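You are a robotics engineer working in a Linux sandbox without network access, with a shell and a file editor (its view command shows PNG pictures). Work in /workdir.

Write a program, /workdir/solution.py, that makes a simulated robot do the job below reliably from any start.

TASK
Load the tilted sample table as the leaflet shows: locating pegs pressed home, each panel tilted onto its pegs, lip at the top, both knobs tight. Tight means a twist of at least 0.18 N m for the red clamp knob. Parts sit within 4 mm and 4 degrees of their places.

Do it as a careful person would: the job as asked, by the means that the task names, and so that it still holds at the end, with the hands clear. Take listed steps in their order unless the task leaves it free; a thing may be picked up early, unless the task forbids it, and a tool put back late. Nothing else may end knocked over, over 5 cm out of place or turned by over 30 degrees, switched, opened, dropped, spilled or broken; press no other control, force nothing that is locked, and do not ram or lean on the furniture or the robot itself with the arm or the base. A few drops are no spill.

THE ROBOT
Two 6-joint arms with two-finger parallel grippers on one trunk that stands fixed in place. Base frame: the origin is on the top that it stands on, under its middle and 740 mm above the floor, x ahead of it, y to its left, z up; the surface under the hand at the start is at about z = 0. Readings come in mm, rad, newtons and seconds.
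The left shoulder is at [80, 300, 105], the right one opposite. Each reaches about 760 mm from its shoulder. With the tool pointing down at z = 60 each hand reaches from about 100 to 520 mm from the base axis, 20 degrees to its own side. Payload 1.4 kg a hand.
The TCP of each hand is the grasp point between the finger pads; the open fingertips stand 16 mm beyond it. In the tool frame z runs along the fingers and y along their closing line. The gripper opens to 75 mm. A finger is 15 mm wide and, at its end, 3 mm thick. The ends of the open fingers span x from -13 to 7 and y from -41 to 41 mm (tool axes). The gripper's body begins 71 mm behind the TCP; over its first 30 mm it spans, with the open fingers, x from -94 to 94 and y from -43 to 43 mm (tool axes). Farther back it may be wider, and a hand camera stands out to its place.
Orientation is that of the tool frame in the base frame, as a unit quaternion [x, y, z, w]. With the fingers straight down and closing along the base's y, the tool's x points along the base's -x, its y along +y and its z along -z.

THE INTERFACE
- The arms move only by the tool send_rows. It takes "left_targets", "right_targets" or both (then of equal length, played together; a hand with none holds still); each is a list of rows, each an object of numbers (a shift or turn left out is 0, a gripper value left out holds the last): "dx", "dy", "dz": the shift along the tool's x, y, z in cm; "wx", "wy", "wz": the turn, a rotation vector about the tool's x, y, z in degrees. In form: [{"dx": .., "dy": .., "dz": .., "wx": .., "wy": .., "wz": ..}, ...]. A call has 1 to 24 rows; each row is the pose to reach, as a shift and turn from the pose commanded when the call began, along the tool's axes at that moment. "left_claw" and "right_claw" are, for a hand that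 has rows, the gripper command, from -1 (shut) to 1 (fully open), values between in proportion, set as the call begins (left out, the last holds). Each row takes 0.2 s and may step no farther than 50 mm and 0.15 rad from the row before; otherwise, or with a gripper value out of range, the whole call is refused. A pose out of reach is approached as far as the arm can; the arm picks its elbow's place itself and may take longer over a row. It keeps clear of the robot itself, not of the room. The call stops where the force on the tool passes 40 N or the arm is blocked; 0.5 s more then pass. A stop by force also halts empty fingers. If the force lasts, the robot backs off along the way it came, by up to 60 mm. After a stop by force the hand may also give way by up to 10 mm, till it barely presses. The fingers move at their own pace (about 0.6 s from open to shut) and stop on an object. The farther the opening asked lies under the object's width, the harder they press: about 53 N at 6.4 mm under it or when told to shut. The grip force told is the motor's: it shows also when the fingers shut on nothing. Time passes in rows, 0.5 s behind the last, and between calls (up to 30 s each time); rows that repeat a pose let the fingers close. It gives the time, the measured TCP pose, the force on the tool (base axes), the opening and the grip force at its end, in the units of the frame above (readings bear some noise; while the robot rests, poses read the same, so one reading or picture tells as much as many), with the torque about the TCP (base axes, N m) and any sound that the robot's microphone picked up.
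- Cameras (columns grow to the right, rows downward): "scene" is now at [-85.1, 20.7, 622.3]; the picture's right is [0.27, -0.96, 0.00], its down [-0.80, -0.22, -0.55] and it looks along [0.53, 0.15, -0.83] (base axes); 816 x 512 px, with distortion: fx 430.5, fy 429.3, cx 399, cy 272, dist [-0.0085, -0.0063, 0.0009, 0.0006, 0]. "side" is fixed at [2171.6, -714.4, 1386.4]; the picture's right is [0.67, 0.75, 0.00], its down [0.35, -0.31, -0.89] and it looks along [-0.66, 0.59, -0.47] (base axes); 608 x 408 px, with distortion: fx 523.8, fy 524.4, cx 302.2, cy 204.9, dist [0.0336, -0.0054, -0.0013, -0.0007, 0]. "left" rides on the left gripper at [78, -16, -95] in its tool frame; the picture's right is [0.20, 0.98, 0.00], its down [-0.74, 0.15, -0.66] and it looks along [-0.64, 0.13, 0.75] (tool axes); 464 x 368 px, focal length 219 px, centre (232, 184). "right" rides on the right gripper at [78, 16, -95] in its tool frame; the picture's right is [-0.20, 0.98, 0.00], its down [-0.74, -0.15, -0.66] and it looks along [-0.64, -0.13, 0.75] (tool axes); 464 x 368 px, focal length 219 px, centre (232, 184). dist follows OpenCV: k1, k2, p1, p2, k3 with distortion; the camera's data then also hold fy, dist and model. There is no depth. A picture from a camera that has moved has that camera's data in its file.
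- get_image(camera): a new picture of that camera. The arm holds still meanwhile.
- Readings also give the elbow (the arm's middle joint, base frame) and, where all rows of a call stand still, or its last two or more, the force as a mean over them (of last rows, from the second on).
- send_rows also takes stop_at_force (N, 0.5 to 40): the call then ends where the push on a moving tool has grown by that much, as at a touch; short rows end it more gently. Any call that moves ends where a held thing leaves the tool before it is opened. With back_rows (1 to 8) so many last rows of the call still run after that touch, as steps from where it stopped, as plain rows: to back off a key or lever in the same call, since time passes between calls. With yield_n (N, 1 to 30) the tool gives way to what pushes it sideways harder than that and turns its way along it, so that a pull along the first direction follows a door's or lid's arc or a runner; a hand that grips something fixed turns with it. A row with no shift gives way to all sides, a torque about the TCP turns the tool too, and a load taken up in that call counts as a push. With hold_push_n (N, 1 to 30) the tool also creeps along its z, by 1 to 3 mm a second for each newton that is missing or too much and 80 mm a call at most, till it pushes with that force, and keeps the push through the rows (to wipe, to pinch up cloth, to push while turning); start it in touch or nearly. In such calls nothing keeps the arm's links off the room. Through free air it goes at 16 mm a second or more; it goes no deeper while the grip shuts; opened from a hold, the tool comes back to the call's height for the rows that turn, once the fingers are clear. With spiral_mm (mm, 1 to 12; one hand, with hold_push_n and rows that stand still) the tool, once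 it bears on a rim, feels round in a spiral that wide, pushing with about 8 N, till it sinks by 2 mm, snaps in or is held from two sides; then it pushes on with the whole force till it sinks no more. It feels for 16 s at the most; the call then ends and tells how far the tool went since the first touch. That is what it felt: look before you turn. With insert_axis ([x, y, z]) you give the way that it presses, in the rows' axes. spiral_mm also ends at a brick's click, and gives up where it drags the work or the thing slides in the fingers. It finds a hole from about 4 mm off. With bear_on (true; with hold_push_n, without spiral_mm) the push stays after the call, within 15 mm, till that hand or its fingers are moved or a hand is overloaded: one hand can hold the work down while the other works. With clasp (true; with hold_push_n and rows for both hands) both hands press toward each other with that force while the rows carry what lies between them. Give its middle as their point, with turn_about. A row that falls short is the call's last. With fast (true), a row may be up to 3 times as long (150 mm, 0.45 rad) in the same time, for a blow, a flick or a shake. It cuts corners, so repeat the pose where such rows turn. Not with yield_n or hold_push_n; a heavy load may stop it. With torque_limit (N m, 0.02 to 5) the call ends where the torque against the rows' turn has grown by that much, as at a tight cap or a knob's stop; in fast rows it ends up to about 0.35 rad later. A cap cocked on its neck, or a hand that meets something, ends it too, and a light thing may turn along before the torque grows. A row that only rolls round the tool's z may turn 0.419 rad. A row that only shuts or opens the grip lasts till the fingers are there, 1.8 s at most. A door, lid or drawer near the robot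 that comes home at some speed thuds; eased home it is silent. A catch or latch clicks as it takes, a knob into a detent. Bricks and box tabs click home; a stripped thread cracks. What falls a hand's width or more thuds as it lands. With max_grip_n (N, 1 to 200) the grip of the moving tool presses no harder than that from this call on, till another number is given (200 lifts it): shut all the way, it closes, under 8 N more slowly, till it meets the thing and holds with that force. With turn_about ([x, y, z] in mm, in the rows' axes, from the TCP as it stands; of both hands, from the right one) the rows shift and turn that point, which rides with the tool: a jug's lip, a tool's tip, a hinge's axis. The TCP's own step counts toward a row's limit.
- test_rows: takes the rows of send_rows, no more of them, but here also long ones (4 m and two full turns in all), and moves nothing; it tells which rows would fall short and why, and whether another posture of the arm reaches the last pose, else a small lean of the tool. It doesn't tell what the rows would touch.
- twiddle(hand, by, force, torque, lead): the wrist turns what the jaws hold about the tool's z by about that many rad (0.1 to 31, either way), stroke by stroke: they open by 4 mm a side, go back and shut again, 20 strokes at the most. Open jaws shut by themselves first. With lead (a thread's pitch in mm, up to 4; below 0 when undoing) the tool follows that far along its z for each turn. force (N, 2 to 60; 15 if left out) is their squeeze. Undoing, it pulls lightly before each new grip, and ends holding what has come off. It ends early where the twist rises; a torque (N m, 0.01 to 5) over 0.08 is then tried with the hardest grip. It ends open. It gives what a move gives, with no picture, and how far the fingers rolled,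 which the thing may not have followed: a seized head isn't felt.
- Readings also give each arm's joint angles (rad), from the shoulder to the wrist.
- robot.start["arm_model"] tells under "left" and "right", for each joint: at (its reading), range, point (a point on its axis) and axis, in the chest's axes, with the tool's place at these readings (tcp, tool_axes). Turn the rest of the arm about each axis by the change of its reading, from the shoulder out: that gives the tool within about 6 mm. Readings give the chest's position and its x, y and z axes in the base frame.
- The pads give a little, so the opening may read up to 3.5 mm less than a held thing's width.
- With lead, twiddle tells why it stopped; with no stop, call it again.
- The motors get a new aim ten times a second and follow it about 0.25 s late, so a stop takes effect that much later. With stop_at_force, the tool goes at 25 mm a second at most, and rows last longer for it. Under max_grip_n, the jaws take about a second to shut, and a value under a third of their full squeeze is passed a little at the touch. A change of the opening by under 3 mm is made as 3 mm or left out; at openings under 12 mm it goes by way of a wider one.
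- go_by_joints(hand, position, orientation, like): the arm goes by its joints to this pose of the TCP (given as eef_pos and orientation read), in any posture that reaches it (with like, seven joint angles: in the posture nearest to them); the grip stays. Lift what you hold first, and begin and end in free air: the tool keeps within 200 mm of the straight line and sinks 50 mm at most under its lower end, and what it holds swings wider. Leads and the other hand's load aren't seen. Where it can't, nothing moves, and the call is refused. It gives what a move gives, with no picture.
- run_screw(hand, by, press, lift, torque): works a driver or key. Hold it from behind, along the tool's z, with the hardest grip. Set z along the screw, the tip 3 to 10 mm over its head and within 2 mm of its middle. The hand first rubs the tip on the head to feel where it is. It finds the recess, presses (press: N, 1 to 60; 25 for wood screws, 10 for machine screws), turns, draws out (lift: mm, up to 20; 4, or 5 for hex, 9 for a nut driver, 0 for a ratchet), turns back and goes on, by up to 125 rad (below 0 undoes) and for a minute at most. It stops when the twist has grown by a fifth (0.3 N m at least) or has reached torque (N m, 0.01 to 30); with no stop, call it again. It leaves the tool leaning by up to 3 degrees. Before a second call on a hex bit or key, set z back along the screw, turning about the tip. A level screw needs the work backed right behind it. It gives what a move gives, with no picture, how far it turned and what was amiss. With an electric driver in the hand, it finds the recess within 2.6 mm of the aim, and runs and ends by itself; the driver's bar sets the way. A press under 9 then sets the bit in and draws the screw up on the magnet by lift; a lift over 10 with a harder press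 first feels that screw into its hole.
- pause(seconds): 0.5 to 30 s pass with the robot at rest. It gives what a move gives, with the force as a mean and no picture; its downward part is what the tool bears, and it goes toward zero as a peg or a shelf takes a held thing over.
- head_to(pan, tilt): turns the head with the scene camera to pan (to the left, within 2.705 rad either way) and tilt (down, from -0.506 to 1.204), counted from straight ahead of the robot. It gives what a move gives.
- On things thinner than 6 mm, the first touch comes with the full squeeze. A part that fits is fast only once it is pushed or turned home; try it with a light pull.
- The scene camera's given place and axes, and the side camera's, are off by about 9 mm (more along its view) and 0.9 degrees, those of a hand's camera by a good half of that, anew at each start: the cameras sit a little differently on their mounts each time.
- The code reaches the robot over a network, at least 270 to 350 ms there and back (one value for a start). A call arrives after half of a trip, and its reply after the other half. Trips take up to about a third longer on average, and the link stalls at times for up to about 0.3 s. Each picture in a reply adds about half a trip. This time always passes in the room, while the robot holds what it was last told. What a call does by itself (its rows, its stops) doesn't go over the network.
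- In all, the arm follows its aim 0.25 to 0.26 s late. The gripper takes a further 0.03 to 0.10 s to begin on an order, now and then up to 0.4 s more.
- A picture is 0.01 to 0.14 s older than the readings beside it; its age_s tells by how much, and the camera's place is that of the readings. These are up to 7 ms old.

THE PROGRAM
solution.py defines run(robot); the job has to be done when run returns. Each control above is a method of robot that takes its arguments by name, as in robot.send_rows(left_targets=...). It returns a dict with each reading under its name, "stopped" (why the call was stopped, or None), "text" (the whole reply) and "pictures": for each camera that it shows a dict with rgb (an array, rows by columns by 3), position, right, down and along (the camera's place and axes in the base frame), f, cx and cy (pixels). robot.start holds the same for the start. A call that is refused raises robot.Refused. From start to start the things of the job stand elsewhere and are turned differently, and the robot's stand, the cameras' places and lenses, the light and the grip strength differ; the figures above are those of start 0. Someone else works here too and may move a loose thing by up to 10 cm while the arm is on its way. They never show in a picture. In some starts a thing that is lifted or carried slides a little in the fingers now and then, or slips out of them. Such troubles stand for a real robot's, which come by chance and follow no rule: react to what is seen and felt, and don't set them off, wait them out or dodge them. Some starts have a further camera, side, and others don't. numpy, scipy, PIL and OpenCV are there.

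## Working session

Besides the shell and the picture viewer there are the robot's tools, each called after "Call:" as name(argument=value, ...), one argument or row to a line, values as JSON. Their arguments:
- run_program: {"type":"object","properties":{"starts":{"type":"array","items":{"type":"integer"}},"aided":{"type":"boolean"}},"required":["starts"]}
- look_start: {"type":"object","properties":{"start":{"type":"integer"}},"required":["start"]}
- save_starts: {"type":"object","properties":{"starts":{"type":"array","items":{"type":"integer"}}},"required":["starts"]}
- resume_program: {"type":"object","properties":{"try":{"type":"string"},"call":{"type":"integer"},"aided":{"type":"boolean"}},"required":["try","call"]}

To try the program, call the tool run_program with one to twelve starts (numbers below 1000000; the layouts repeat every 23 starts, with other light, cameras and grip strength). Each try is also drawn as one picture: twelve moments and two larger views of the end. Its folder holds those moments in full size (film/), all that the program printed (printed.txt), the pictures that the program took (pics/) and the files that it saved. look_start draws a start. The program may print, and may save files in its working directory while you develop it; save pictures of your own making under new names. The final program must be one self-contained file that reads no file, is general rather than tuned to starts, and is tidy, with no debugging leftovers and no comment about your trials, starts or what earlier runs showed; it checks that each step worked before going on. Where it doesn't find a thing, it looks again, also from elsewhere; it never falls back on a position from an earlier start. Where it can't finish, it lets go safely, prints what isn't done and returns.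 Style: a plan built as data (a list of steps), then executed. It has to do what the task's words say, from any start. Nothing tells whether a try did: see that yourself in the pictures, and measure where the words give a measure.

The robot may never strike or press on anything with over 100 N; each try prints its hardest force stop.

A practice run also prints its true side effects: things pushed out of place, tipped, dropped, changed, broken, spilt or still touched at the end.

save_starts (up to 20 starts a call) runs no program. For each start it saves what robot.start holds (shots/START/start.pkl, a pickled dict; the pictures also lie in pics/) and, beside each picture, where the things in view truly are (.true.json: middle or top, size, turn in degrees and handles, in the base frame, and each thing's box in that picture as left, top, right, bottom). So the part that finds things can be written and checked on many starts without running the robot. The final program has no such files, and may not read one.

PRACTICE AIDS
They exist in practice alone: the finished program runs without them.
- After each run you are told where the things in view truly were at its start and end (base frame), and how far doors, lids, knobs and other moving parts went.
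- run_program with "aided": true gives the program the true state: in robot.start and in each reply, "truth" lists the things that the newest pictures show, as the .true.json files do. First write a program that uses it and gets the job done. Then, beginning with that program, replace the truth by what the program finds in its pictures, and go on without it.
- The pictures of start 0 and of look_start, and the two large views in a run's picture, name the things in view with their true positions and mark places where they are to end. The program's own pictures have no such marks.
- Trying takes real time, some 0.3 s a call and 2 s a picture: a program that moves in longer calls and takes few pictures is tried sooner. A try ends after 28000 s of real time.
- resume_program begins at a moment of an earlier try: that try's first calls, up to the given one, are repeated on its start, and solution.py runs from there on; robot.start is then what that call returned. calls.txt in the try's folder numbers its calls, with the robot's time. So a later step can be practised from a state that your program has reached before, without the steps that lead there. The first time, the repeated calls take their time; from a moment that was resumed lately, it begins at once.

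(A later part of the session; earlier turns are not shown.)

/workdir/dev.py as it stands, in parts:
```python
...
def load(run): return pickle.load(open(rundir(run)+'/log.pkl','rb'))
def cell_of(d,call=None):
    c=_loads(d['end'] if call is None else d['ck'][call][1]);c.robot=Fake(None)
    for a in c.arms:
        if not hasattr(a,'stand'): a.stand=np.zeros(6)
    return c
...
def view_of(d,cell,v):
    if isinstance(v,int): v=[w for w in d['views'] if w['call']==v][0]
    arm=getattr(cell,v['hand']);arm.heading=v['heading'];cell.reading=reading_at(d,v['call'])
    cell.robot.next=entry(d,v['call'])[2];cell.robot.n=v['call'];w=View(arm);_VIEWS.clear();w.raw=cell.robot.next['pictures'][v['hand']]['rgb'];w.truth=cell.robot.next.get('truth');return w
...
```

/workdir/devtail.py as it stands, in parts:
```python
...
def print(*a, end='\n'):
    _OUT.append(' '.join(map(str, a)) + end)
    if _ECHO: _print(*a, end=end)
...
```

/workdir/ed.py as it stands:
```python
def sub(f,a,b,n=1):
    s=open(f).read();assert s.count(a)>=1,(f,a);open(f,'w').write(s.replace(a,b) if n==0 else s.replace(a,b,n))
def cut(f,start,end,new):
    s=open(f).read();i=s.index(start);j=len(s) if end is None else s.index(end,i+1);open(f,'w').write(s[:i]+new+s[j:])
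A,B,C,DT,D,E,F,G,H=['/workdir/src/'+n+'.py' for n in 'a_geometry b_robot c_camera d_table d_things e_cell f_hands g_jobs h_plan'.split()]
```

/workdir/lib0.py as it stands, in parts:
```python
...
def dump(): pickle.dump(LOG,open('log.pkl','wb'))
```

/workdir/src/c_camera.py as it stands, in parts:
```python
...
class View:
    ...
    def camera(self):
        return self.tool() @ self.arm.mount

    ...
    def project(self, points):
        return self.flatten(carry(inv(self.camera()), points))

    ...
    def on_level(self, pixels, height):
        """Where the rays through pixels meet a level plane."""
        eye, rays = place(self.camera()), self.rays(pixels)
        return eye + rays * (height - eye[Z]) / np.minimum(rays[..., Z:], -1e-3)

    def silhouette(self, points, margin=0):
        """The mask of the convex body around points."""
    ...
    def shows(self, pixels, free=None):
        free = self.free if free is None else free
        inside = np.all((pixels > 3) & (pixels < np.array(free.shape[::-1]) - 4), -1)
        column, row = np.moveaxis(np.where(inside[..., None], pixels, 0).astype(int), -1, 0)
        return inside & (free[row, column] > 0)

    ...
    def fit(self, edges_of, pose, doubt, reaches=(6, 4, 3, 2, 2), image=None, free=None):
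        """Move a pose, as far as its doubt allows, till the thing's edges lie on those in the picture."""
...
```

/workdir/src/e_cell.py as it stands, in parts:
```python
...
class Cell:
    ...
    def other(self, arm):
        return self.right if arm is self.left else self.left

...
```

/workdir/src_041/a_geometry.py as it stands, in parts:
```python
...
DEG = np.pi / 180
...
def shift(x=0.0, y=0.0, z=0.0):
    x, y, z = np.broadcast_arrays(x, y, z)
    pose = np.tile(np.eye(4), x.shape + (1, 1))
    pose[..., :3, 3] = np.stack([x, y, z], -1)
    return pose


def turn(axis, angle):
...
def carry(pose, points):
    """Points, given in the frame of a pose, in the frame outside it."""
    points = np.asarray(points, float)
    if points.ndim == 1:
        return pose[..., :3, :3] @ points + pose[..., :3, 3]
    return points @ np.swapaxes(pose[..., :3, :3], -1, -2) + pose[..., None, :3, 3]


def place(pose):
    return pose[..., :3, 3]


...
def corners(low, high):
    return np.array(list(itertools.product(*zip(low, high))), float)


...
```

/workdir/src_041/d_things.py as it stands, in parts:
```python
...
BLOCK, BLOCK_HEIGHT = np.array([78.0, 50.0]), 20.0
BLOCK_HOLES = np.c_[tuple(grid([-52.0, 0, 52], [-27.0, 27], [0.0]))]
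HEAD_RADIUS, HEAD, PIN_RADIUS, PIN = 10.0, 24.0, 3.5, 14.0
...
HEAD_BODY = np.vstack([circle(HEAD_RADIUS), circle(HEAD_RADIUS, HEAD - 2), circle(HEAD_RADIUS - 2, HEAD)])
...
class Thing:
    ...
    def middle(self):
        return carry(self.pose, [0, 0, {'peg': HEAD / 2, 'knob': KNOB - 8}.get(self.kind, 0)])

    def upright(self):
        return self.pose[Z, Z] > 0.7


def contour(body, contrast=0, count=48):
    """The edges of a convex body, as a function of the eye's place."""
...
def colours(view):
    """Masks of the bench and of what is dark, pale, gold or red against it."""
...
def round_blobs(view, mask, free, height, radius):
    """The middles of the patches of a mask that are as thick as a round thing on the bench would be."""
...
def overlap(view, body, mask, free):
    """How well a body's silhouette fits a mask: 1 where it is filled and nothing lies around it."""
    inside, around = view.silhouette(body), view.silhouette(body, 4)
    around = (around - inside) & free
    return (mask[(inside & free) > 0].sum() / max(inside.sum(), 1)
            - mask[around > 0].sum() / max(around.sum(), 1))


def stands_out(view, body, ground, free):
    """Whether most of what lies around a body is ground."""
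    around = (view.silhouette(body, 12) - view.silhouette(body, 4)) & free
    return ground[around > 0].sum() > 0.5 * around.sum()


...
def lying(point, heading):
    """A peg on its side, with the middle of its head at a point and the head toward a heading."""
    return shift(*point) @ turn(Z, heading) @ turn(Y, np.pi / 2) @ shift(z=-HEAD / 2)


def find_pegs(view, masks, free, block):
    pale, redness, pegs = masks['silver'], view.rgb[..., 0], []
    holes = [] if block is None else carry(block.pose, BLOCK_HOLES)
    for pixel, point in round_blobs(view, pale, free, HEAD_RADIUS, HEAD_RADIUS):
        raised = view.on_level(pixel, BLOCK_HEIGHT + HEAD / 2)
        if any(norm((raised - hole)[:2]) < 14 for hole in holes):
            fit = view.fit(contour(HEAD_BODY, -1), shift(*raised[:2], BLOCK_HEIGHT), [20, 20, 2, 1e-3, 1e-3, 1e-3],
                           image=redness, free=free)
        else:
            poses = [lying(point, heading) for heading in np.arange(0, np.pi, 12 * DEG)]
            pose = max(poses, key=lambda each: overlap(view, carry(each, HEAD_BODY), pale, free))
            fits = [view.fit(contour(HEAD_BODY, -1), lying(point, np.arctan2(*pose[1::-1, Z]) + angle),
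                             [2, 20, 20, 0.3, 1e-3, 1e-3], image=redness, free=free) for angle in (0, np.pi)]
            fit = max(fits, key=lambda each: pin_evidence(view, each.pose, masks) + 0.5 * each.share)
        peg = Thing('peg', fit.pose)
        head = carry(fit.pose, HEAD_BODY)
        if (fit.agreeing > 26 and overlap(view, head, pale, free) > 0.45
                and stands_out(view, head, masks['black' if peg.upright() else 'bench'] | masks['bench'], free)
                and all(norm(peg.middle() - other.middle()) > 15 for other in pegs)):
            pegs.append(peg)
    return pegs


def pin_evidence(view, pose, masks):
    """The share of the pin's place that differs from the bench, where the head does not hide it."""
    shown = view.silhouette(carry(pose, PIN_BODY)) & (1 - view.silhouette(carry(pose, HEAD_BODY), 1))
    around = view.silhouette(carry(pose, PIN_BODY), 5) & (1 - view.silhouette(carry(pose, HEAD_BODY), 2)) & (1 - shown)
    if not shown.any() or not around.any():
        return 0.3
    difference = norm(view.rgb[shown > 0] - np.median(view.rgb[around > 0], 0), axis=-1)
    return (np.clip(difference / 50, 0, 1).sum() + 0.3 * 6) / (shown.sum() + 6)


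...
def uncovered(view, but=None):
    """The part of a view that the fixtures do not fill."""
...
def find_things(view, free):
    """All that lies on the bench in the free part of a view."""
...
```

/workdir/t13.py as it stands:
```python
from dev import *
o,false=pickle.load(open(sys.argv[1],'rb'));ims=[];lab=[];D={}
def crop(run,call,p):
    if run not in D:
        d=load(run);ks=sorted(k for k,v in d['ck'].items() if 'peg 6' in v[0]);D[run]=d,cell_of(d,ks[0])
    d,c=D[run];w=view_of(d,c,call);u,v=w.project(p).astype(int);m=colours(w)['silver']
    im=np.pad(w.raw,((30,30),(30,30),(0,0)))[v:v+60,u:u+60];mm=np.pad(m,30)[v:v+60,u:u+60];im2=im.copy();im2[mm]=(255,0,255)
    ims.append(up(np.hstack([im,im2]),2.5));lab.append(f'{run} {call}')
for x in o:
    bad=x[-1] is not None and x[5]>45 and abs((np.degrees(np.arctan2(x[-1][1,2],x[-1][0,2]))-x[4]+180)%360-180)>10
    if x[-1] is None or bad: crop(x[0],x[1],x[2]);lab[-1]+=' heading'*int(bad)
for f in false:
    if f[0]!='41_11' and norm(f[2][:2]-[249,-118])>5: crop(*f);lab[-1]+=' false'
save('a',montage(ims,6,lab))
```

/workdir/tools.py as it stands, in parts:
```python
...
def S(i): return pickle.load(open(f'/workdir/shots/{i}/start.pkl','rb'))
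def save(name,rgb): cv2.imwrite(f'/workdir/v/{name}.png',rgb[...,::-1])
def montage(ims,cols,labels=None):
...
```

View /workdir/v/a.png

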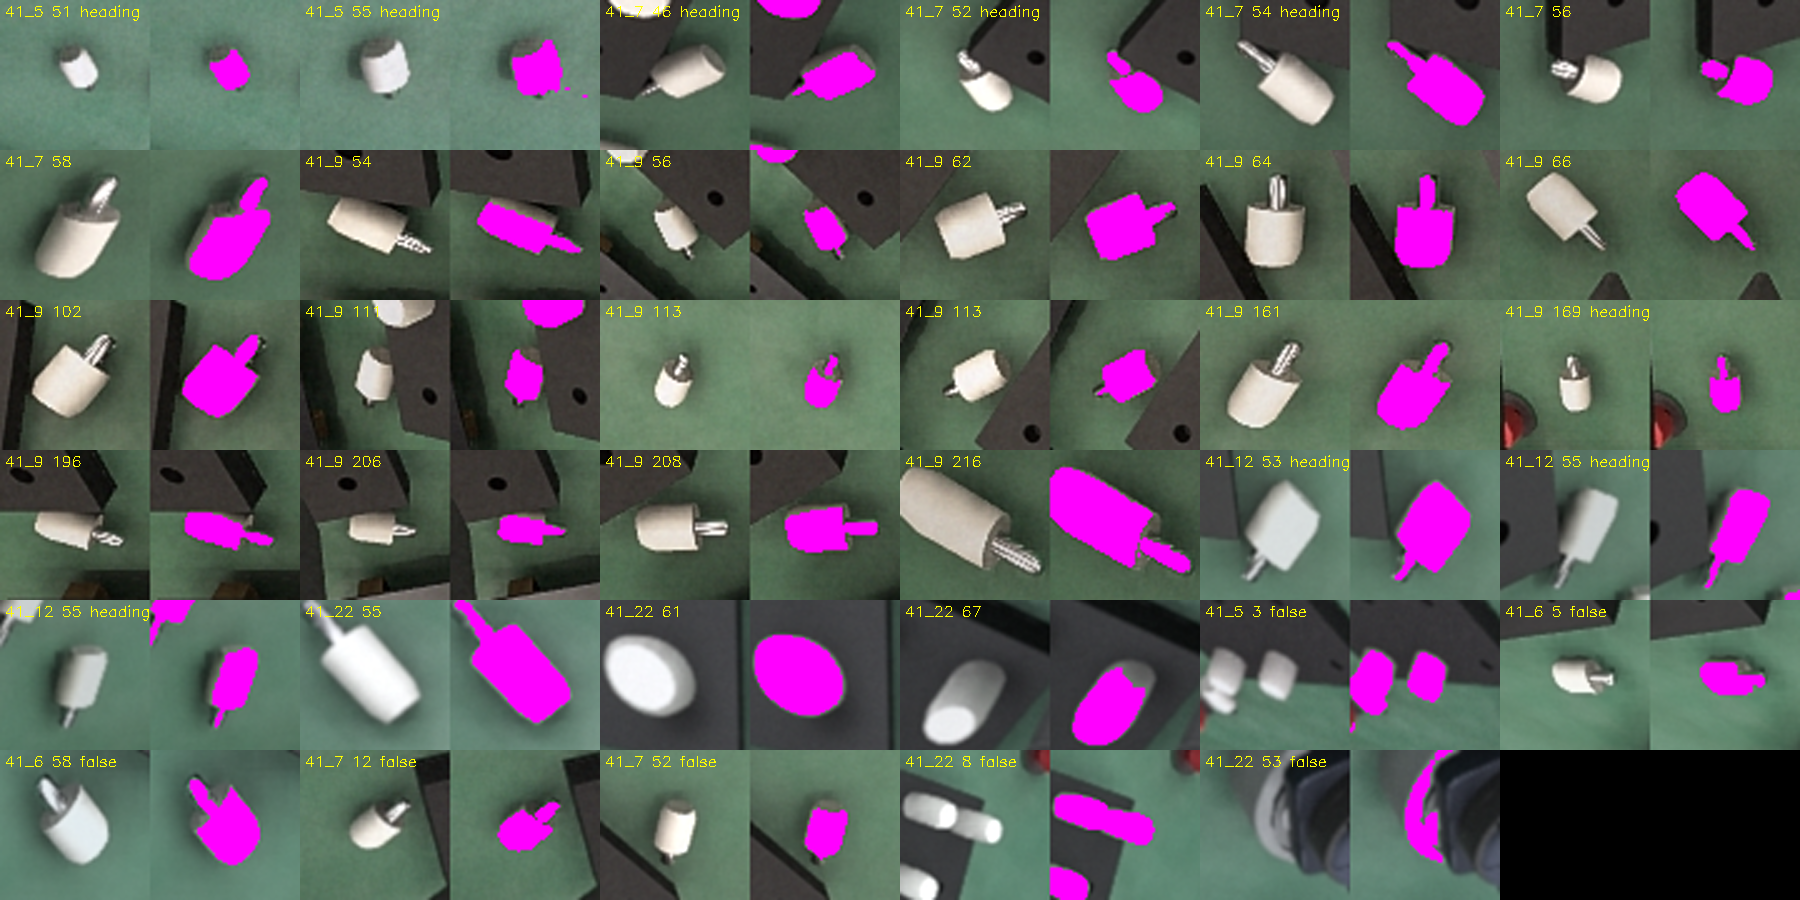

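```bash
cd /workdir && export OMP_NUM_THREADS=1 && cat > t14.py <<'E'
"""cache: for every look of run 41 the arguments of find_pegs"""
import dev
from dev import *
out=[]
orig=dev.find_pegs
for k in map(int,sys.argv[2:]):
    run='41_%d'%k;d=load(run)
    ks=sorted(k for k,v in d['ck'].items() if 'peg 6' in v[0]);c=cell_of(d,ks[0]);c.things=[t for t in c.things if t.kind!='peg']
    first=[k for k,v in d['ck'].items() if 'survey the right' in v[0]][0]
    for v in [v for v in d['views'] if first<v['call']<ks[0]][:24]:
        w=view_of(d,c,v)
        def fp(view,masks,free,block): out.append((run,v['call'],free,None if block is None else block.pose));return []
        dev.find_pegs=fp;find_things(w,uncovered(w))
pickle.dump(out,open(sys.argv[1],'wb'))
E
python3 t14.py c1.pkl 1 5 6 7 9 & python3 t14.py c2.pkl 8 10 11 12 14 22; wait
cat > t15.py <<'E'
from dev import *
C_=pickle.load(open('c1.pkl','rb'))+pickle.load(open('c2.pkl','rb'))
def views():
    last=None
    for run,call,free,block in C_:
        if run!=last:
            d=load(run);ks=sorted(k for k,v in d['ck'].items() if 'peg 6' in v[0]);c=cell_of(d,ks[0]);last=run
            truth=[(t.middle(),t.pose) for t in c.things if t.kind=='peg'];c.things=[t for t in c.things if t.kind!='peg']
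        yield run,call,view_of(d,c,call),free,None if block is None else Thing('block',block),truth
if __name__=='__main__':
    import time;t0=time.time();o=[];false=[]
    R={}
    for run,call,w,free,block,truth in views():
        R.setdefault(run,[]).append((call,w,free,find_pegs(w,colours(w),free,block),truth))
    for run,rows in R.items():
        pegs=[]
        for p,pose in rows[0][4]:
            hs=[np.arctan2(*t.pose[1::-1,Z]) for r in rows for t in r[3] if norm((t.middle()-p)[:2])<15]
            h=min(hs,key=lambda a:sum(min(abs((a-b+np.pi)%(2*np.pi)-np.pi),.3) for b in hs)) if hs else 0
            pegs.append((p,np.degrees(h),0 if pose[Z,Z]>.7 else 90))
        for call,w,free,found,_ in rows:
            eye=place(w.camera())
            for p,yaw,tilt in pegs:
                if norm(p-eye)<380 and w.shows(w.project(p+corners([-12]*3,[12]*3)),free).all():
                    m=[t for t in found if norm((t.middle()-p)[:2])<15]
                    o.append((run,call,p.round(),norm(p-eye),yaw,tilt,m[0].pose if m else None))
            false+=[(run,call,t.middle().round()) for t in found if all(norm((t.middle()-p)[:2])>15 for p,_,_ in pegs)]
    pickle.dump((o,false),open(sys.argv[1],'wb'))
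    e=np.array([abs((np.degrees(np.arctan2(x[-1][1,2],x[-1][0,2]))-x[4]+180)%360-180) for x in o if x[-1] is not None and x[5]>45])
    print(len(o),'missed',sum(x[-1] is None for x in o),'false',len(false),'heading',(e>10).sum(),(e>150).sum(),np.percentile(e,[50,80,90]),'time',time.time()-t0)
E
python3 t15.py b_old.pkl
cat > t16.py <<'E'
from t15 import *
want={('41_9',62),('41_9',64),('41_9',66),('41_9',102),('41_7',58),('41_22',55),('41_22',61),('41_12',53)}
for run,call,v,free,block,truth in views():
    if (run,call) not in want: continue
    masks=colours(v);pale=masks['silver'];redness=v.rgb[...,0]
    for pixel,point in round_blobs(v,pale,free,10,10):
        fits=[v.fit(contour(HEAD_BODY, -1), lying(point, h),[2, 20, 20, 0.3, 1e-3, 1e-3], image=redness, free=free) for h in np.arange(0,np.pi,20*DEG)]
        print(run,call,point.round(),[(round(np.degrees(np.arctan2(*f.pose[1::-1,Z]))),f.agreeing,round(f.support),round(overlap(v,carry(f.pose,HEAD_BODY),pale,free),2)) for f in sorted(fits,key=lambda f:-f.support)[:5]])
E
python3 t16.py
```

```text
163 missed 18 false 1 heading 7 0 [0.18 1.91 5.95] time 9.755439043045044
41_7 58 [ 290. -202.   10.] [(-5, 41, 37, np.float64(0.68)), (-5, 41, 37, np.float64(0.68)), (174, 39, 34, np.float64(0.68)), (82, 21, 19, np.float64(0.44)), (85, 23, 19, np.float64(0.46))]
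41_7 58 [ 368. -607.   10.] [(95, 21, 17, np.float64(0.42)), (87, 19, 16, np.float64(0.44)), (110, 20, 16, np.float64(0.45)), (135, 17, 16, np.float64(0.39)), (136, 17, 15, np.float64(0.38))]
41_7 58 [ 181. -662.   10.] [(178, 14, 13, np.float64(0.24)), (0, 10, 10, np.float64(0.32)), (178, 10, 10, np.float64(0.38)), (171, 13, 9, np.float64(0.23)), (5, 9, 8, np.float64(0.42))]
41_9 62 [ 286. -328.   10.] [(71, 19, 15, np.float64(0.87)), (70, 19, 15, np.float64(0.86)), (73, 20, 14, np.float64(0.86)), (162, 15, 12, np.float64(0.72)), (160, 15, 11, np.float64(0.69))]
41_9 62 [ 344. -272.   10.] [(112, 21, 15, np.float64(0.76)), (88, 17, 14, np.float64(0.73)), (102, 18, 13, np.float64(0.74)), (23, 15, 12, np.float64(0.63)), (136, 15, 12, np.float64(0.72))]
41_9 62 [ 385. -217.   10.] [(63, 43, 38, np.float64(0.83)), (63, 42, 38, np.float64(0.81)), (62, 42, 38, np.float64(0.82)), (60, 41, 33, np.float64(0.84)), (154, 22, 18, np.float64(0.49))]
41_9 64 [ 383. -220.   10.] [(63, 36, 35, np.float64(0.78)), (63, 35, 34, np.float64(0.79)), (64, 36, 34, np.float64(0.78)), (62, 34, 29, np.float64(0.79)), (154, 26, 20, np.float64(0.51))]
41_9 64 [ 326. -274.   10.] [(27, 27, 20, np.float64(0.63)), (25, 27, 20, np.float64(0.63)), (35, 25, 19, np.float64(0.62)), (-159, 21, 16, np.float64(0.59)), (126, 16, 12, np.float64(0.29))]
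41_9 64 [ 477. -341.   10.] [(84, 26, 23, np.float64(0.69)), (85, 26, 23, np.float64(0.68)), (86, 27, 23, np.float64(0.68)), (82, 26, 23, np.float64(0.65)), (-5, 24, 20, np.float64(0.64))]
41_9 66 [ 728. -559.   10.] [(141, 29, 24, np.float64(0.5)), (142, 30, 24, np.float64(0.51)), (80, 24, 22, np.float64(0.51)), (52, 22, 19, np.float64(0.44)), (96, 24, 19, np.float64(0.48))]
41_9 66 [ 478. -334.   10.] [(84, 47, 43, np.float64(0.92)), (84, 46, 43, np.float64(0.91)), (84, 46, 43, np.float64(0.91)), (101, 25, 18, np.float64(0.73)), (67, 25, 17, np.float64(0.75))]
41_9 66 [ 737. -604.   10.] [(78, 20, 18, np.float64(0.26)), (43, 20, 17, np.float64(0.21)), (58, 21, 17, np.float64(0.22)), (11, 19, 16, np.float64(0.2)), (145, 21, 16, np.float64(0.22))]
41_9 102 [ 333. -273.   10.] [(23, 34, 24, np.float64(0.75)), (21, 34, 23, np.float64(0.76)), (25, 32, 23, np.float64(0.77)), (39, 28, 21, np.float64(0.68)), (177, 26, 19, np.float64(0.63))]
41_9 102 [ 383. -219.   10.] [(63, 41, 35, np.float64(0.8)), (63, 41, 35, np.float64(0.8)), (64, 41, 35, np.float64(0.83)), (62, 41, 34, np.float64(0.8)), (65, 41, 33, np.float64(0.84))]
41_12 53 [252. -98.  10.] [(152, 47, 41, np.float64(0.86)), (152, 47, 40, np.float64(0.85)), (152, 46, 40, np.float64(0.85)), (-27, 43, 38, np.float64(0.86)), (59, 19, 17, np.float64(0.54))]
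41_12 53 [305. -60.  10.] [(173, 45, 37, np.float64(0.81)), (172, 45, 37, np.float64(0.81)), (-6, 38, 35, np.float64(0.83)), (-6, 44, 35, np.float64(0.84)), (-4, 42, 34, np.float64(0.82))]
41_12 53 [ 379. -242.   10.] [(49, 44, 39, np.float64(0.79)), (48, 44, 39, np.float64(0.81)), (47, 44, 39, np.float64(0.81)), (48, 44, 39, np.float64(0.81)), (49, 44, 39, np.float64(0.79))]
41_22 55 [ 174. -126.   10.] [(5, 29, 26, np.float64(0.71)), (-176, 24, 22, np.float64(0.54)), (6, 24, 20, np.float64(0.54)), (95, 20, 18, np.float64(0.55)), (134, 15, 11, np.float64(0.54))]
41_22 55 [ 248. -119.   10.] [(30, 45, 42, np.float64(0.92)), (29, 45, 42, np.float64(0.91)), (30, 45, 42, np.float64(0.9)), (31, 45, 41, np.float64(0.9)), (121, 20, 19, np.float64(0.55))]
41_22 55 [312. 245.  10.] [(160, 13, 10, np.float64(0.46)), (-4, 11, 10, np.float64(0.54)), (60, 13, 10, np.float64(0.47)), (167, 11, 9, np.float64(0.51)), (18, 9, 8, np.float64(0.34))]
41_22 55 [322. 267.  10.] [(93, 7, 7, np.float64(0.31)), (89, 7, 7, np.float64(0.21)), (60, 7, 6, np.float64(0.27)), (2, 6, 5, np.float64(0.27)), (39, 5, 5, np.float64(0.4))]
41_22 61 [ 265. -394.   10.] [(25, 19, 14, np.float64(0.73)), (19, 17, 14, np.float64(0.71)), (171, 17, 13, np.float64(0.68)), (99, 14, 12, np.float64(0.63)), (7, 15, 12, np.float64(0.72))]
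41_22 61 [ 167. -747.   10.] [(52, 12, 8, np.float64(0.38)), (97, 8, 6, np.float64(0.29)), (167, 8, 6, np.float64(0.39)), (146, 5, 4, np.float64(0.39)), (-4, 6, 4, np.float64(0.4))]
41_22 61 [ 185. -747.   10.] [(0, 16, 14, np.float64(0.33)), (4, 16, 14, np.float64(0.28)), (177, 15, 13, np.float64(0.46)), (9, 17, 12, np.float64(0.28)), (169, 14, 11, np.float64(0.44))]
```

```bash
cd /workdir && export OMP_NUM_THREADS=1 && cat > e3.py <<'E'
from ed import *
cut(D,'def find_pegs(','def pin_evidence','''def fit_lying_peg(view, point, masks, free):
    """Fit a lying peg's head at all headings, then tell by the pin which way round it lies."""
    def fit_from(pose):
        return view.fit(contour(HEAD_BODY, -1), pose, [2, 20, 20, 0.3, 1e-3, 1e-3], image=view.rgb[..., 0], free=free)

    def best_of(poses):
        return max(map(fit_from, poses), key=lambda fit: fit.support)

    rough = best_of(lying(point, heading) for heading in np.arange(0, np.pi, 20 * DEG)).pose
    fits = [best_of(pose @ shift(z=[0, -5, 5])) for pose in (rough, rough @ shift(z=HEAD) @ turn(X, np.pi))]
    return max(fits, key=lambda fit: pin_evidence(view, fit.pose, masks) + 0.5 * fit.share)


def find_pegs(view, masks, free, block):
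    pale, pegs = masks['silver'], []
    holes = [] if block is None else carry(block.pose, BLOCK_HOLES)
    for pixel, point in round_blobs(view, pale, free, HEAD_RADIUS, HEAD_RADIUS):
        raised = view.on_level(pixel, BLOCK_HEIGHT + HEAD / 2)
        if any(norm((raised - hole)[:2]) < 16 for hole in holes):
            fit = view.fit(contour(HEAD_BODY, -1), shift(*raised[:2], BLOCK_HEIGHT), [20, 20, 2, 1e-3, 1e-3, 1e-3],
                           image=view.rgb[..., 0], free=free)
        else:
            fit = fit_lying_peg(view, point, masks, free)
        peg = Thing('peg', fit.pose)
        head = carry(fit.pose, HEAD_BODY)
        if (fit.agreeing > 28 and overlap(view, head, pale, free) > 0.45
                and stands_out(view, head, masks['black'] | masks['bench'] if peg.upright() else masks['bench'], free)
                and all(norm(peg.middle() - other.middle()) > 15 for other in pegs)):
            pegs.append(peg)
    return pegs


''')
E
python3 e3.py; python3 t15.py b_new.pkl; python3 t13.py b_new.pkl
```

```text
163 missed 13 false 0 heading 3 1 [0.19 0.9  2.75] time 21.968547105789185
```

View /workdir/v/a.png

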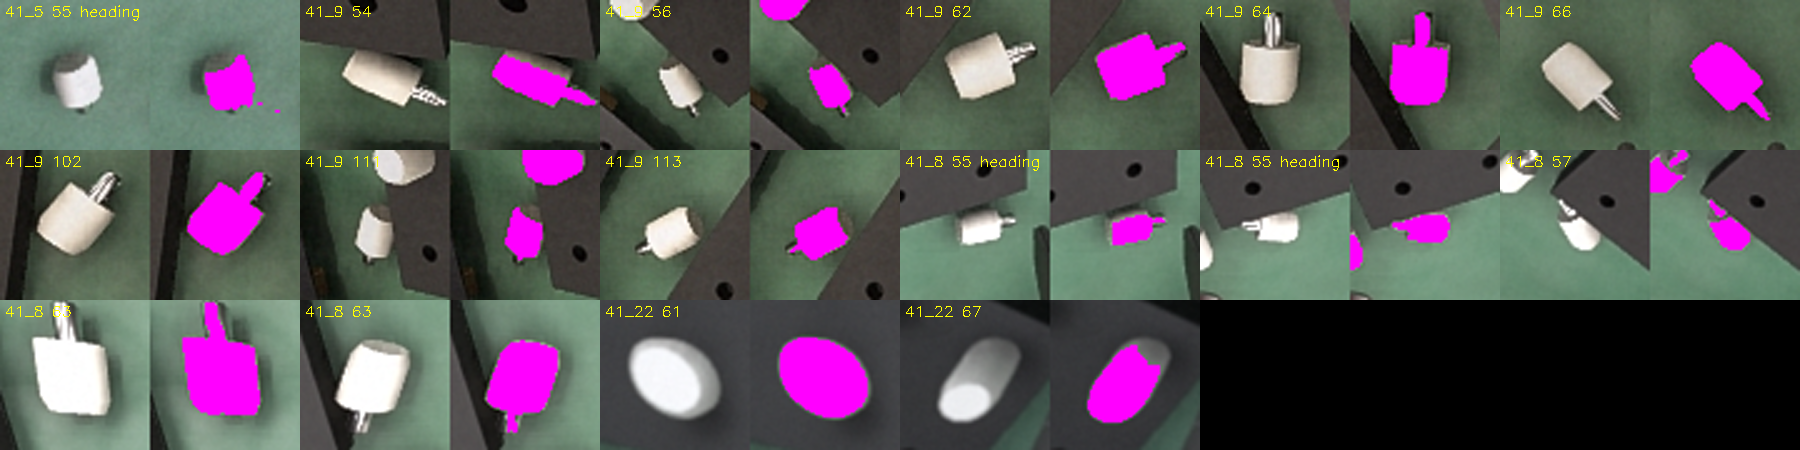

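```bash
cd /workdir && export OMP_NUM_THREADS=1 && cat > t16.py <<'E'
from t15 import *
want={('41_9',62),('41_9',64),('41_9',66),('41_9',102),('41_8',63),('41_22',67),('41_22',61),('41_5',55)}
ims=[]
for run,call,v,free,block,truth in views():
    if (run,call) not in want: continue
    masks=colours(v);pale=masks['silver'];redness=v.rgb[...,0]
    im=v.raw.copy();im[masks['bench']]=(0,200,200);ims+=[v.raw,im]
    print(run,call,'bench',np.median(v.rgb[masks['bench']],0), None if block is None else block.pose[:3,3])
    for pixel,point in round_blobs(v,pale,free,10,10):
        f=fit_lying_peg(v,point,masks,free);head=carry(f.pose,HEAD_BODY);around=(v.silhouette(head,12)-v.silhouette(head,4))&free
        raised=v.on_level(pixel,32)
        print('   ',point.round(),f.agreeing,round(overlap(v,head,pale,free),2),masks['bench'][around>0].mean().round(2),np.median(v.rgb[around>0],0),norm((carry(block.pose,BLOCK_HOLES)-raised)[:,:2],axis=-1).min().round())
save('a',montage(ims,4))
E
python3 t16.py
```

```text
41_5 55 bench [ 87.67 117.41 100.52] [ 311.44 -168.15   19.34]
    [262.  -9.  10.] 42 0.72 0.96 [107.01 136.84 120.46] 92.0
    [252.  69.  10.] 37 0.63 0.97 [107.71 138.52 122.32] 163.0
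    [ 356. -215.   10.] 48 0.75 0.31 [56.18 54.43 56.05] 3.0
    [ 403. -313.   10.] 48 0.7 0.98 [73.98 93.81 81.18] 100.0
    [ 359. -156.   10.] 46 0.68 0.34 [59.7  58.03 59.88] 6.0
41_9 62 bench [ 92.53 119.35  91.63] [ 316.41 -267.5    19.57]
    [ 286. -328.   10.] 19 0.87 0.02 [55.55 50.81 46.98] 0.0
    [ 344. -272.   10.] 24 0.73 0.0 [60.91 55.89 51.89] 0.0
    [ 385. -217.   10.] 46 0.82 0.13 [72.45 87.4  69.07] 38.0
41_9 64 bench [ 91.17 118.36  91.4 ] [ 316.5  -268.9    19.52]
    [ 383. -220.   10.] 38 0.79 0.06 [67.98 80.72 64.59] 47.0
    [ 326. -274.   10.] 29 0.62 0.0 [55.5  50.74 47.04] 6.0
    [ 477. -341.   10.] 47 0.77 0.78 [75.01 93.42 72.72] 134.0
41_9 66 bench [ 84.09 108.73  83.61] [ 316.5  -268.9    19.52]
    [ 728. -559.   10.] 30 0.51 0.03 [106.69  89.96  58.42] 427.0
    [ 478. -334.   10.] 46 0.91 0.38 [76.85 94.55 73.59] 136.0
    [ 737. -604.   10.] 19 0.26 0.0 [113.73 102.37  88.48] 456.0
41_9 102 bench [ 95.45 124.15  95.87] [ 316.5  -268.9    19.52]
    [ 333. -273.   10.] 31 0.77 0.0 [58.15 53.02 49.15] 1.0
    [ 383. -219.   10.] 45 0.85 0.08 [74.53 89.01 71.06] 45.0
41_8 63 bench [112.58 147.76 122.8 ] [ 321.6  -218.7    22.08]
    [ 396. -170.   10.] 45 0.89 0.34 [113.97 138.89 119.68] 53.0
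    [ 387. -266.   10.] 44 0.89 0.37 [102.25 124.17 107.05] 46.0
    [ 382. -319.   10.] 44 0.86 0.63 [110.2  138.12 116.75] 54.0
41_22 61 bench [ 89.71 125.55 108.87] [ 450.64 -297.34   22.58]
    [ 265. -394.   10.] 19 0.71 0.0 [63.83 64.56 67.3 ] 151.0
    [ 167. -747.   10.] 17 0.39 0.41 [ 92.87 122.16 104.99] 442.0
    [ 185. -747.   10.] 17 0.17 0.43 [ 91.42 122.74 110.11] 434.0
41_22 67 bench [ 85.03 118.42 102.95] [ 450.64 -297.34   22.58]
    [ 245. -397.   10.] 30 0.63 0.0 [53.95 54.61 56.97] 155.0
    [ 747. -611.   10.] 13 0.37 0.01 [111.72 101.72  74.74] 358.0
    [ 720. -602.   10.] 10 -0.12 0.34 [102.97  97.85  75.28] 337.0
```

View /workdir/v/a.png

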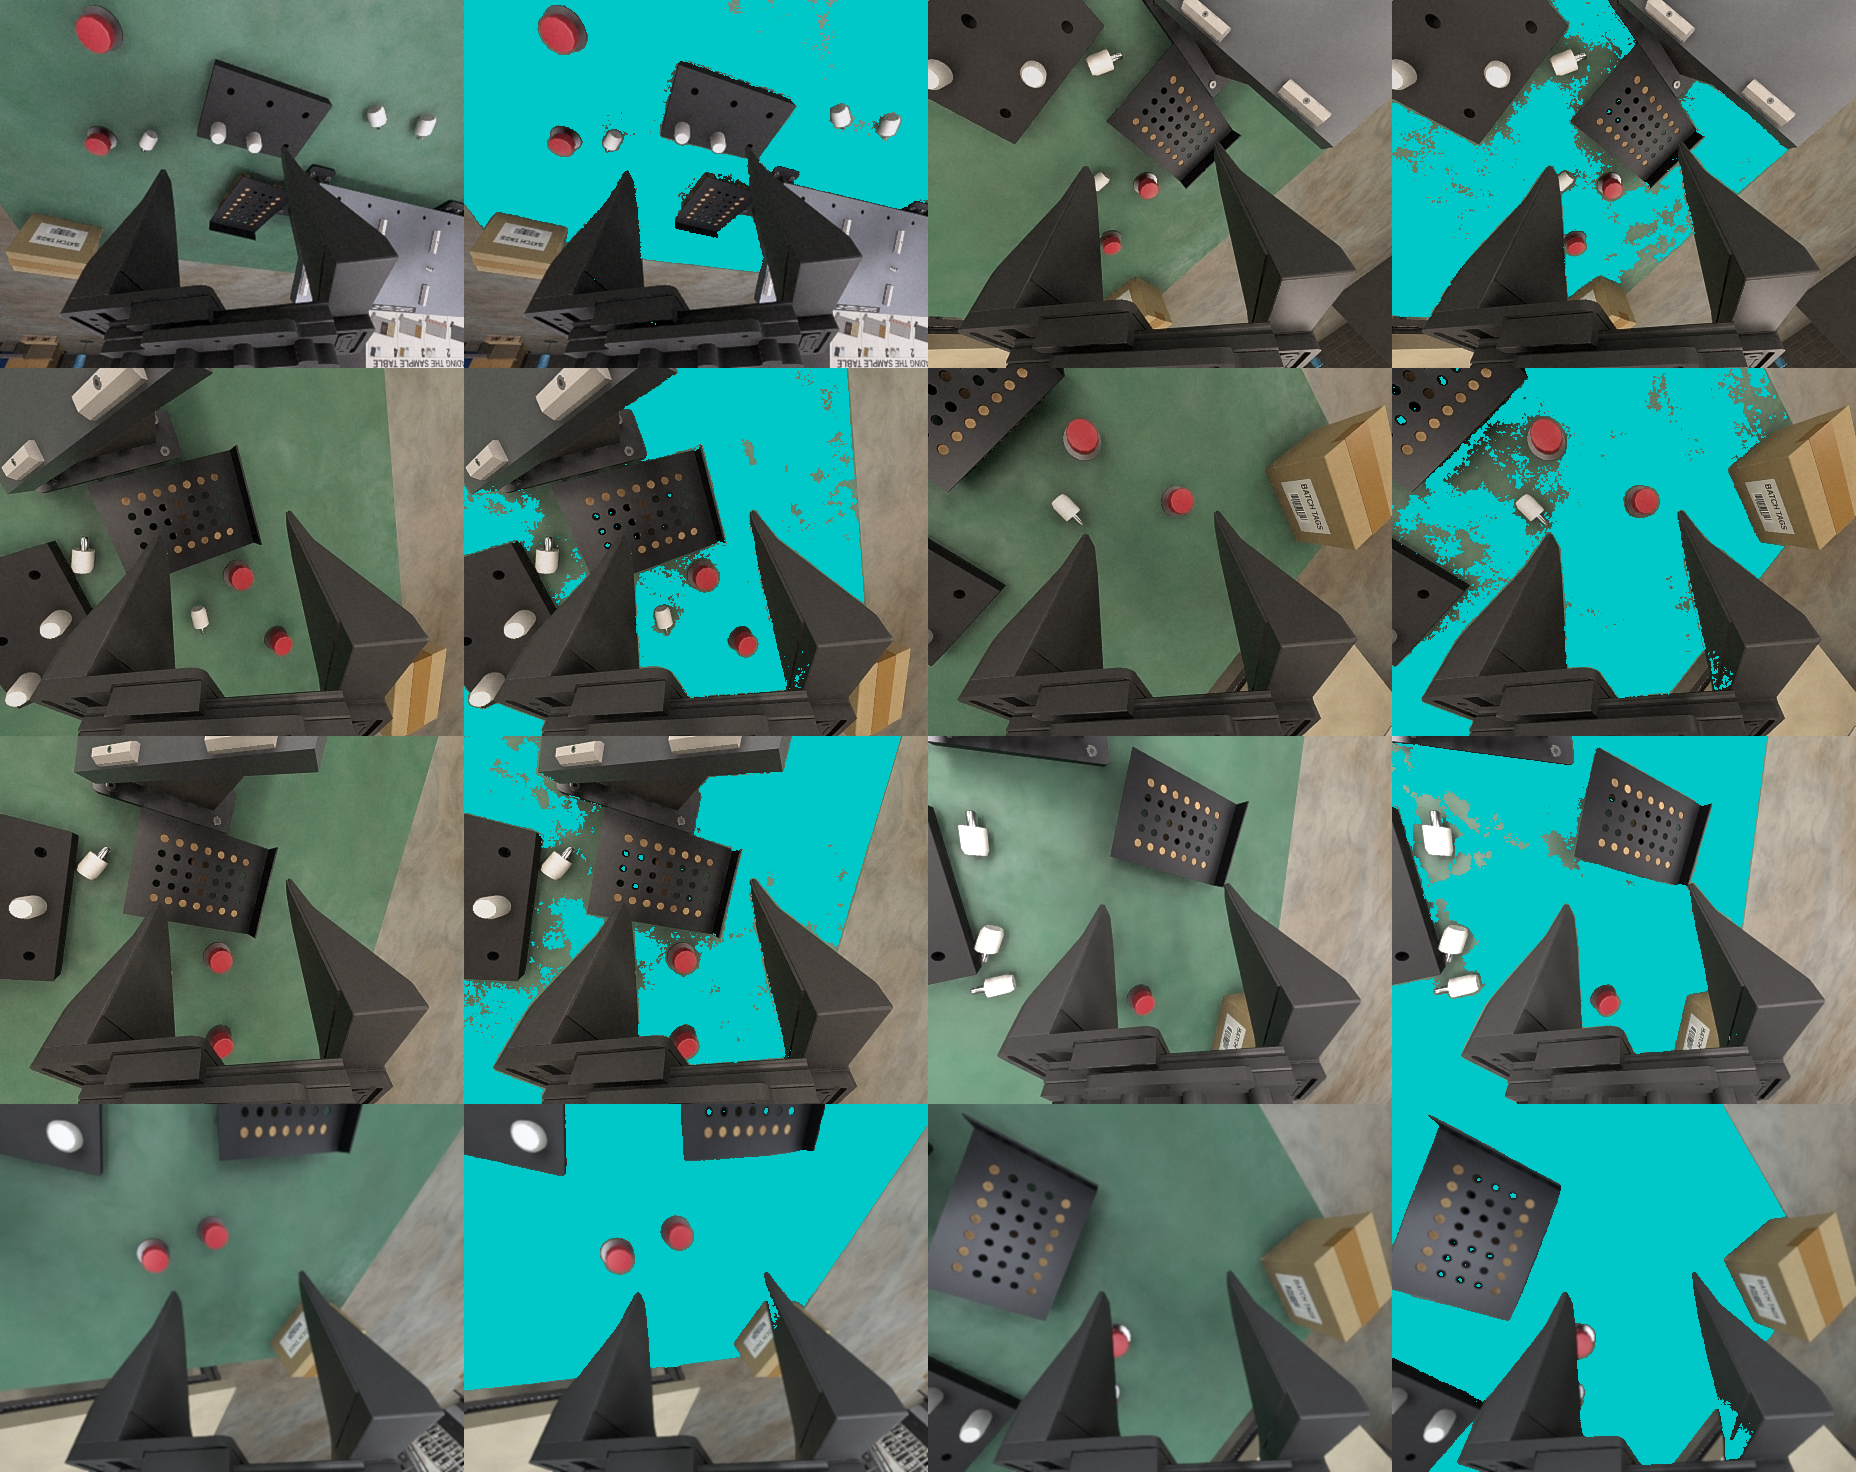

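```bash
cd /workdir && export OMP_NUM_THREADS=1 && cat > t17.py <<'E'
from dev import *
for i in range(0,23):
    s=S(i) if os.path.exists(f'shots/{i}/start.pkl') else None
    if s is None: continue
    for h in ('left','right'):
        rgb=cv2.GaussianBlur(s['pictures'][h]['rgb'].astype(np.float32),(0,0),.6)+4;r,g,b=np.moveaxis(rgb,-1,0);G=g*g/r/b
        m=cv2.erode(((G>1.2)&(g>r)).astype(np.uint8),np.ones((5,5)))>0
        fing=np.zeros_like(m);fing[300:340,100:350]=1;fing&=G<1.2
        print(i,h[0],'bench G',np.percentile(G[m],[1,50]).round(2),'g/r',np.percentile((g/r)[m],[1,50]).round(2),'g/b',np.percentile((g/b)[m],[1]).round(2),'grey',np.percentile(G[fing],[50,99]).round(2),np.median((g/r)[fing]).round(2),end=' | ')
    print()
E
python3 t17.py
```

```text
0 l bench G [1.39 1.56] g/r [1.18 1.28] g/b [1.17] grey [1.   1.18] 0.99 | 0 r bench G [1.41 1.6 ] g/r [1.17 1.32] g/b [1.16] grey [1.07 1.19] 0.99 | 
1 l bench G [1.43 1.57] g/r [1.24 1.32] g/b [1.15] grey [1.04 1.17] 1.02 | 1 r bench G [1.33 1.62] g/r [1.11 1.33] g/b [1.18] grey [1.05 1.18] 0.99 | 
2 l bench G [1.45 1.61] g/r [1.18 1.28] g/b [1.22] grey [1.01 1.19] 0.98 | 2 r bench G [1.31 1.63] g/r [1.08 1.3 ] g/b [1.2] grey [1.08 1.19] 0.98 | 
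3 l bench G [1.39 1.57] g/r [1.22 1.32] g/b [1.14] grey [1.02 1.18] 1.0 | 3 r bench G [1.37 1.58] g/r [1.19 1.33] g/b [1.14] grey [1.05 1.18] 1.0 | 
4 l bench G [1.49 1.6 ] g/r [1.27 1.34] g/b [1.16] grey [1.08 1.19] 1.04 | 4 r bench G [1.28 1.62] g/r [1.11 1.34] g/b [1.15] grey [1.07 1.19] 1.0 | 
5 l bench G [1.35 1.53] g/r [1.22 1.33] g/b [1.1] grey [0.96 1.14] 1.01 | 5 r bench G [1.36 1.52] g/r [1.21 1.32] g/b [1.11] grey [0.97 1.14] 0.98 | 
6 l bench G [1.43 1.6 ] g/r [1.23 1.33] g/b [1.16] grey [1.04 1.18] 0.99 | 6 r bench G [1.32 1.61] g/r [1.17 1.4 ] g/b [1.11] grey [1.06 1.19] 1.04 | 
7 l bench G [1.4  1.56] g/r [1.2  1.29] g/b [1.17] grey [1.   1.14] 0.98 | 7 r bench G [1.33 1.57] g/r [1.12 1.28] g/b [1.18] grey [1.02 1.17] 0.96 | 
8 l bench G [1.39 1.53] g/r [1.2  1.29] g/b [1.14] grey [1.01 1.15] 0.98 | 8 r bench G [1.3  1.56] g/r [1.11 1.3 ] g/b [1.15] grey [1.02 1.16] 0.98 | 
9 l bench G [1.46 1.62] g/r [1.18 1.27] g/b [1.23] grey [1.07 1.17] 0.98 | 9 r bench G [1.34 1.61] g/r [1.09 1.26] g/b [1.19] grey [1.06 1.19] 0.95 | 
10 l bench G [1.4  1.59] g/r [1.18 1.28] g/b [1.18] grey [1.02 1.16] 0.96 | 10 r bench G [1.32 1.63] g/r [1.11 1.32] g/b [1.18] grey [1.08 1.19] 0.97 | 
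11 l bench G [1.37 1.56] g/r [1.27 1.38] g/b [1.08] grey [1.03 1.17] 1.06 | 11 r bench G [1.32 1.56] g/r [1.18 1.35] g/b [1.1] grey [1.   1.13] 1.01 | 
12 l bench G [1.36 1.53] g/r [1.24 1.34] g/b [1.09] grey [1.04 1.15] 1.04 | 12 r bench G [1.27 1.61] g/r [1.15 1.36] g/b [1.06] grey [1.07 1.19] 1.04 | 
13 l bench G [1.46 1.56] g/r [1.27 1.35] g/b [1.13] grey [1.01 1.18] 1.04 | 13 r bench G [1.35 1.62] g/r [1.18 1.37] g/b [1.13] grey [1.03 1.18] 1.01 | 
14 l bench G [1.48 1.64] g/r [1.24 1.33] g/b [1.19] grey [1.08 1.18] 1.01 | 14 r bench G [1.38 1.58] g/r [1.22 1.33] g/b [1.13] grey [1.06 1.19] 1.0 | 
15 l bench G [1.38 1.56] g/r [1.14 1.25] g/b [1.2] grey [1.01 1.18] 0.95 | 15 r bench G [1.4  1.63] g/r [1.14 1.32] g/b [1.19] grey [1.06 1.19] 0.98 | 
16 l bench G [1.49 1.6 ] g/r [1.23 1.31] g/b [1.19] grey [1.05 1.18] 0.98 | 16 r bench G [1.38 1.53] g/r [1.17 1.26] g/b [1.17] grey [0.98 1.14] 0.93 | 
17 l bench G [1.4  1.56] g/r [1.28 1.36] g/b [1.1] grey [1.01 1.12] 1.04 | 17 r bench G [1.33 1.61] g/r [1.18 1.37] g/b [1.11] grey [1.05 1.18] 1.02 | 
18 l bench G [1.34 1.51] g/r [1.25 1.35] g/b [1.06] grey [0.98 1.12] 1.01 | 18 r bench G [1.37 1.58] g/r [1.22 1.37] g/b [1.11] grey [1.05 1.18] 1.02 | 
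19 l bench G [1.45 1.65] g/r [1.25 1.36] g/b [1.16] grey [1.06 1.18] 1.02 | 19 r bench G [1.35 1.64] g/r [1.13 1.33] g/b [1.18] grey [1.07 1.19] 1.0 | 
20 l bench G [1.46 1.61] g/r [1.29 1.38] g/b [1.13] grey [1.05 1.17] 1.03 | 20 r bench G [1.38 1.62] g/r [1.21 1.39] g/b [1.12] grey [1.06 1.19] 1.04 | 
21 l bench G [1.44 1.57] g/r [1.25 1.32] g/b [1.15] grey [1.02 1.17] 1.02 | 21 r bench G [1.31 1.58] g/r [1.13 1.32] g/b [1.15] grey [1.01 1.16] 0.98 | 
22 l bench G [1.44 1.57] g/r [1.28 1.36] g/b [1.12] grey [1.04 1.15] 1.04 | 22 r bench G [1.32 1.56] g/r [1.19 1.36] g/b [1.11] grey [1.06 1.2 ] 1.03 | 
```

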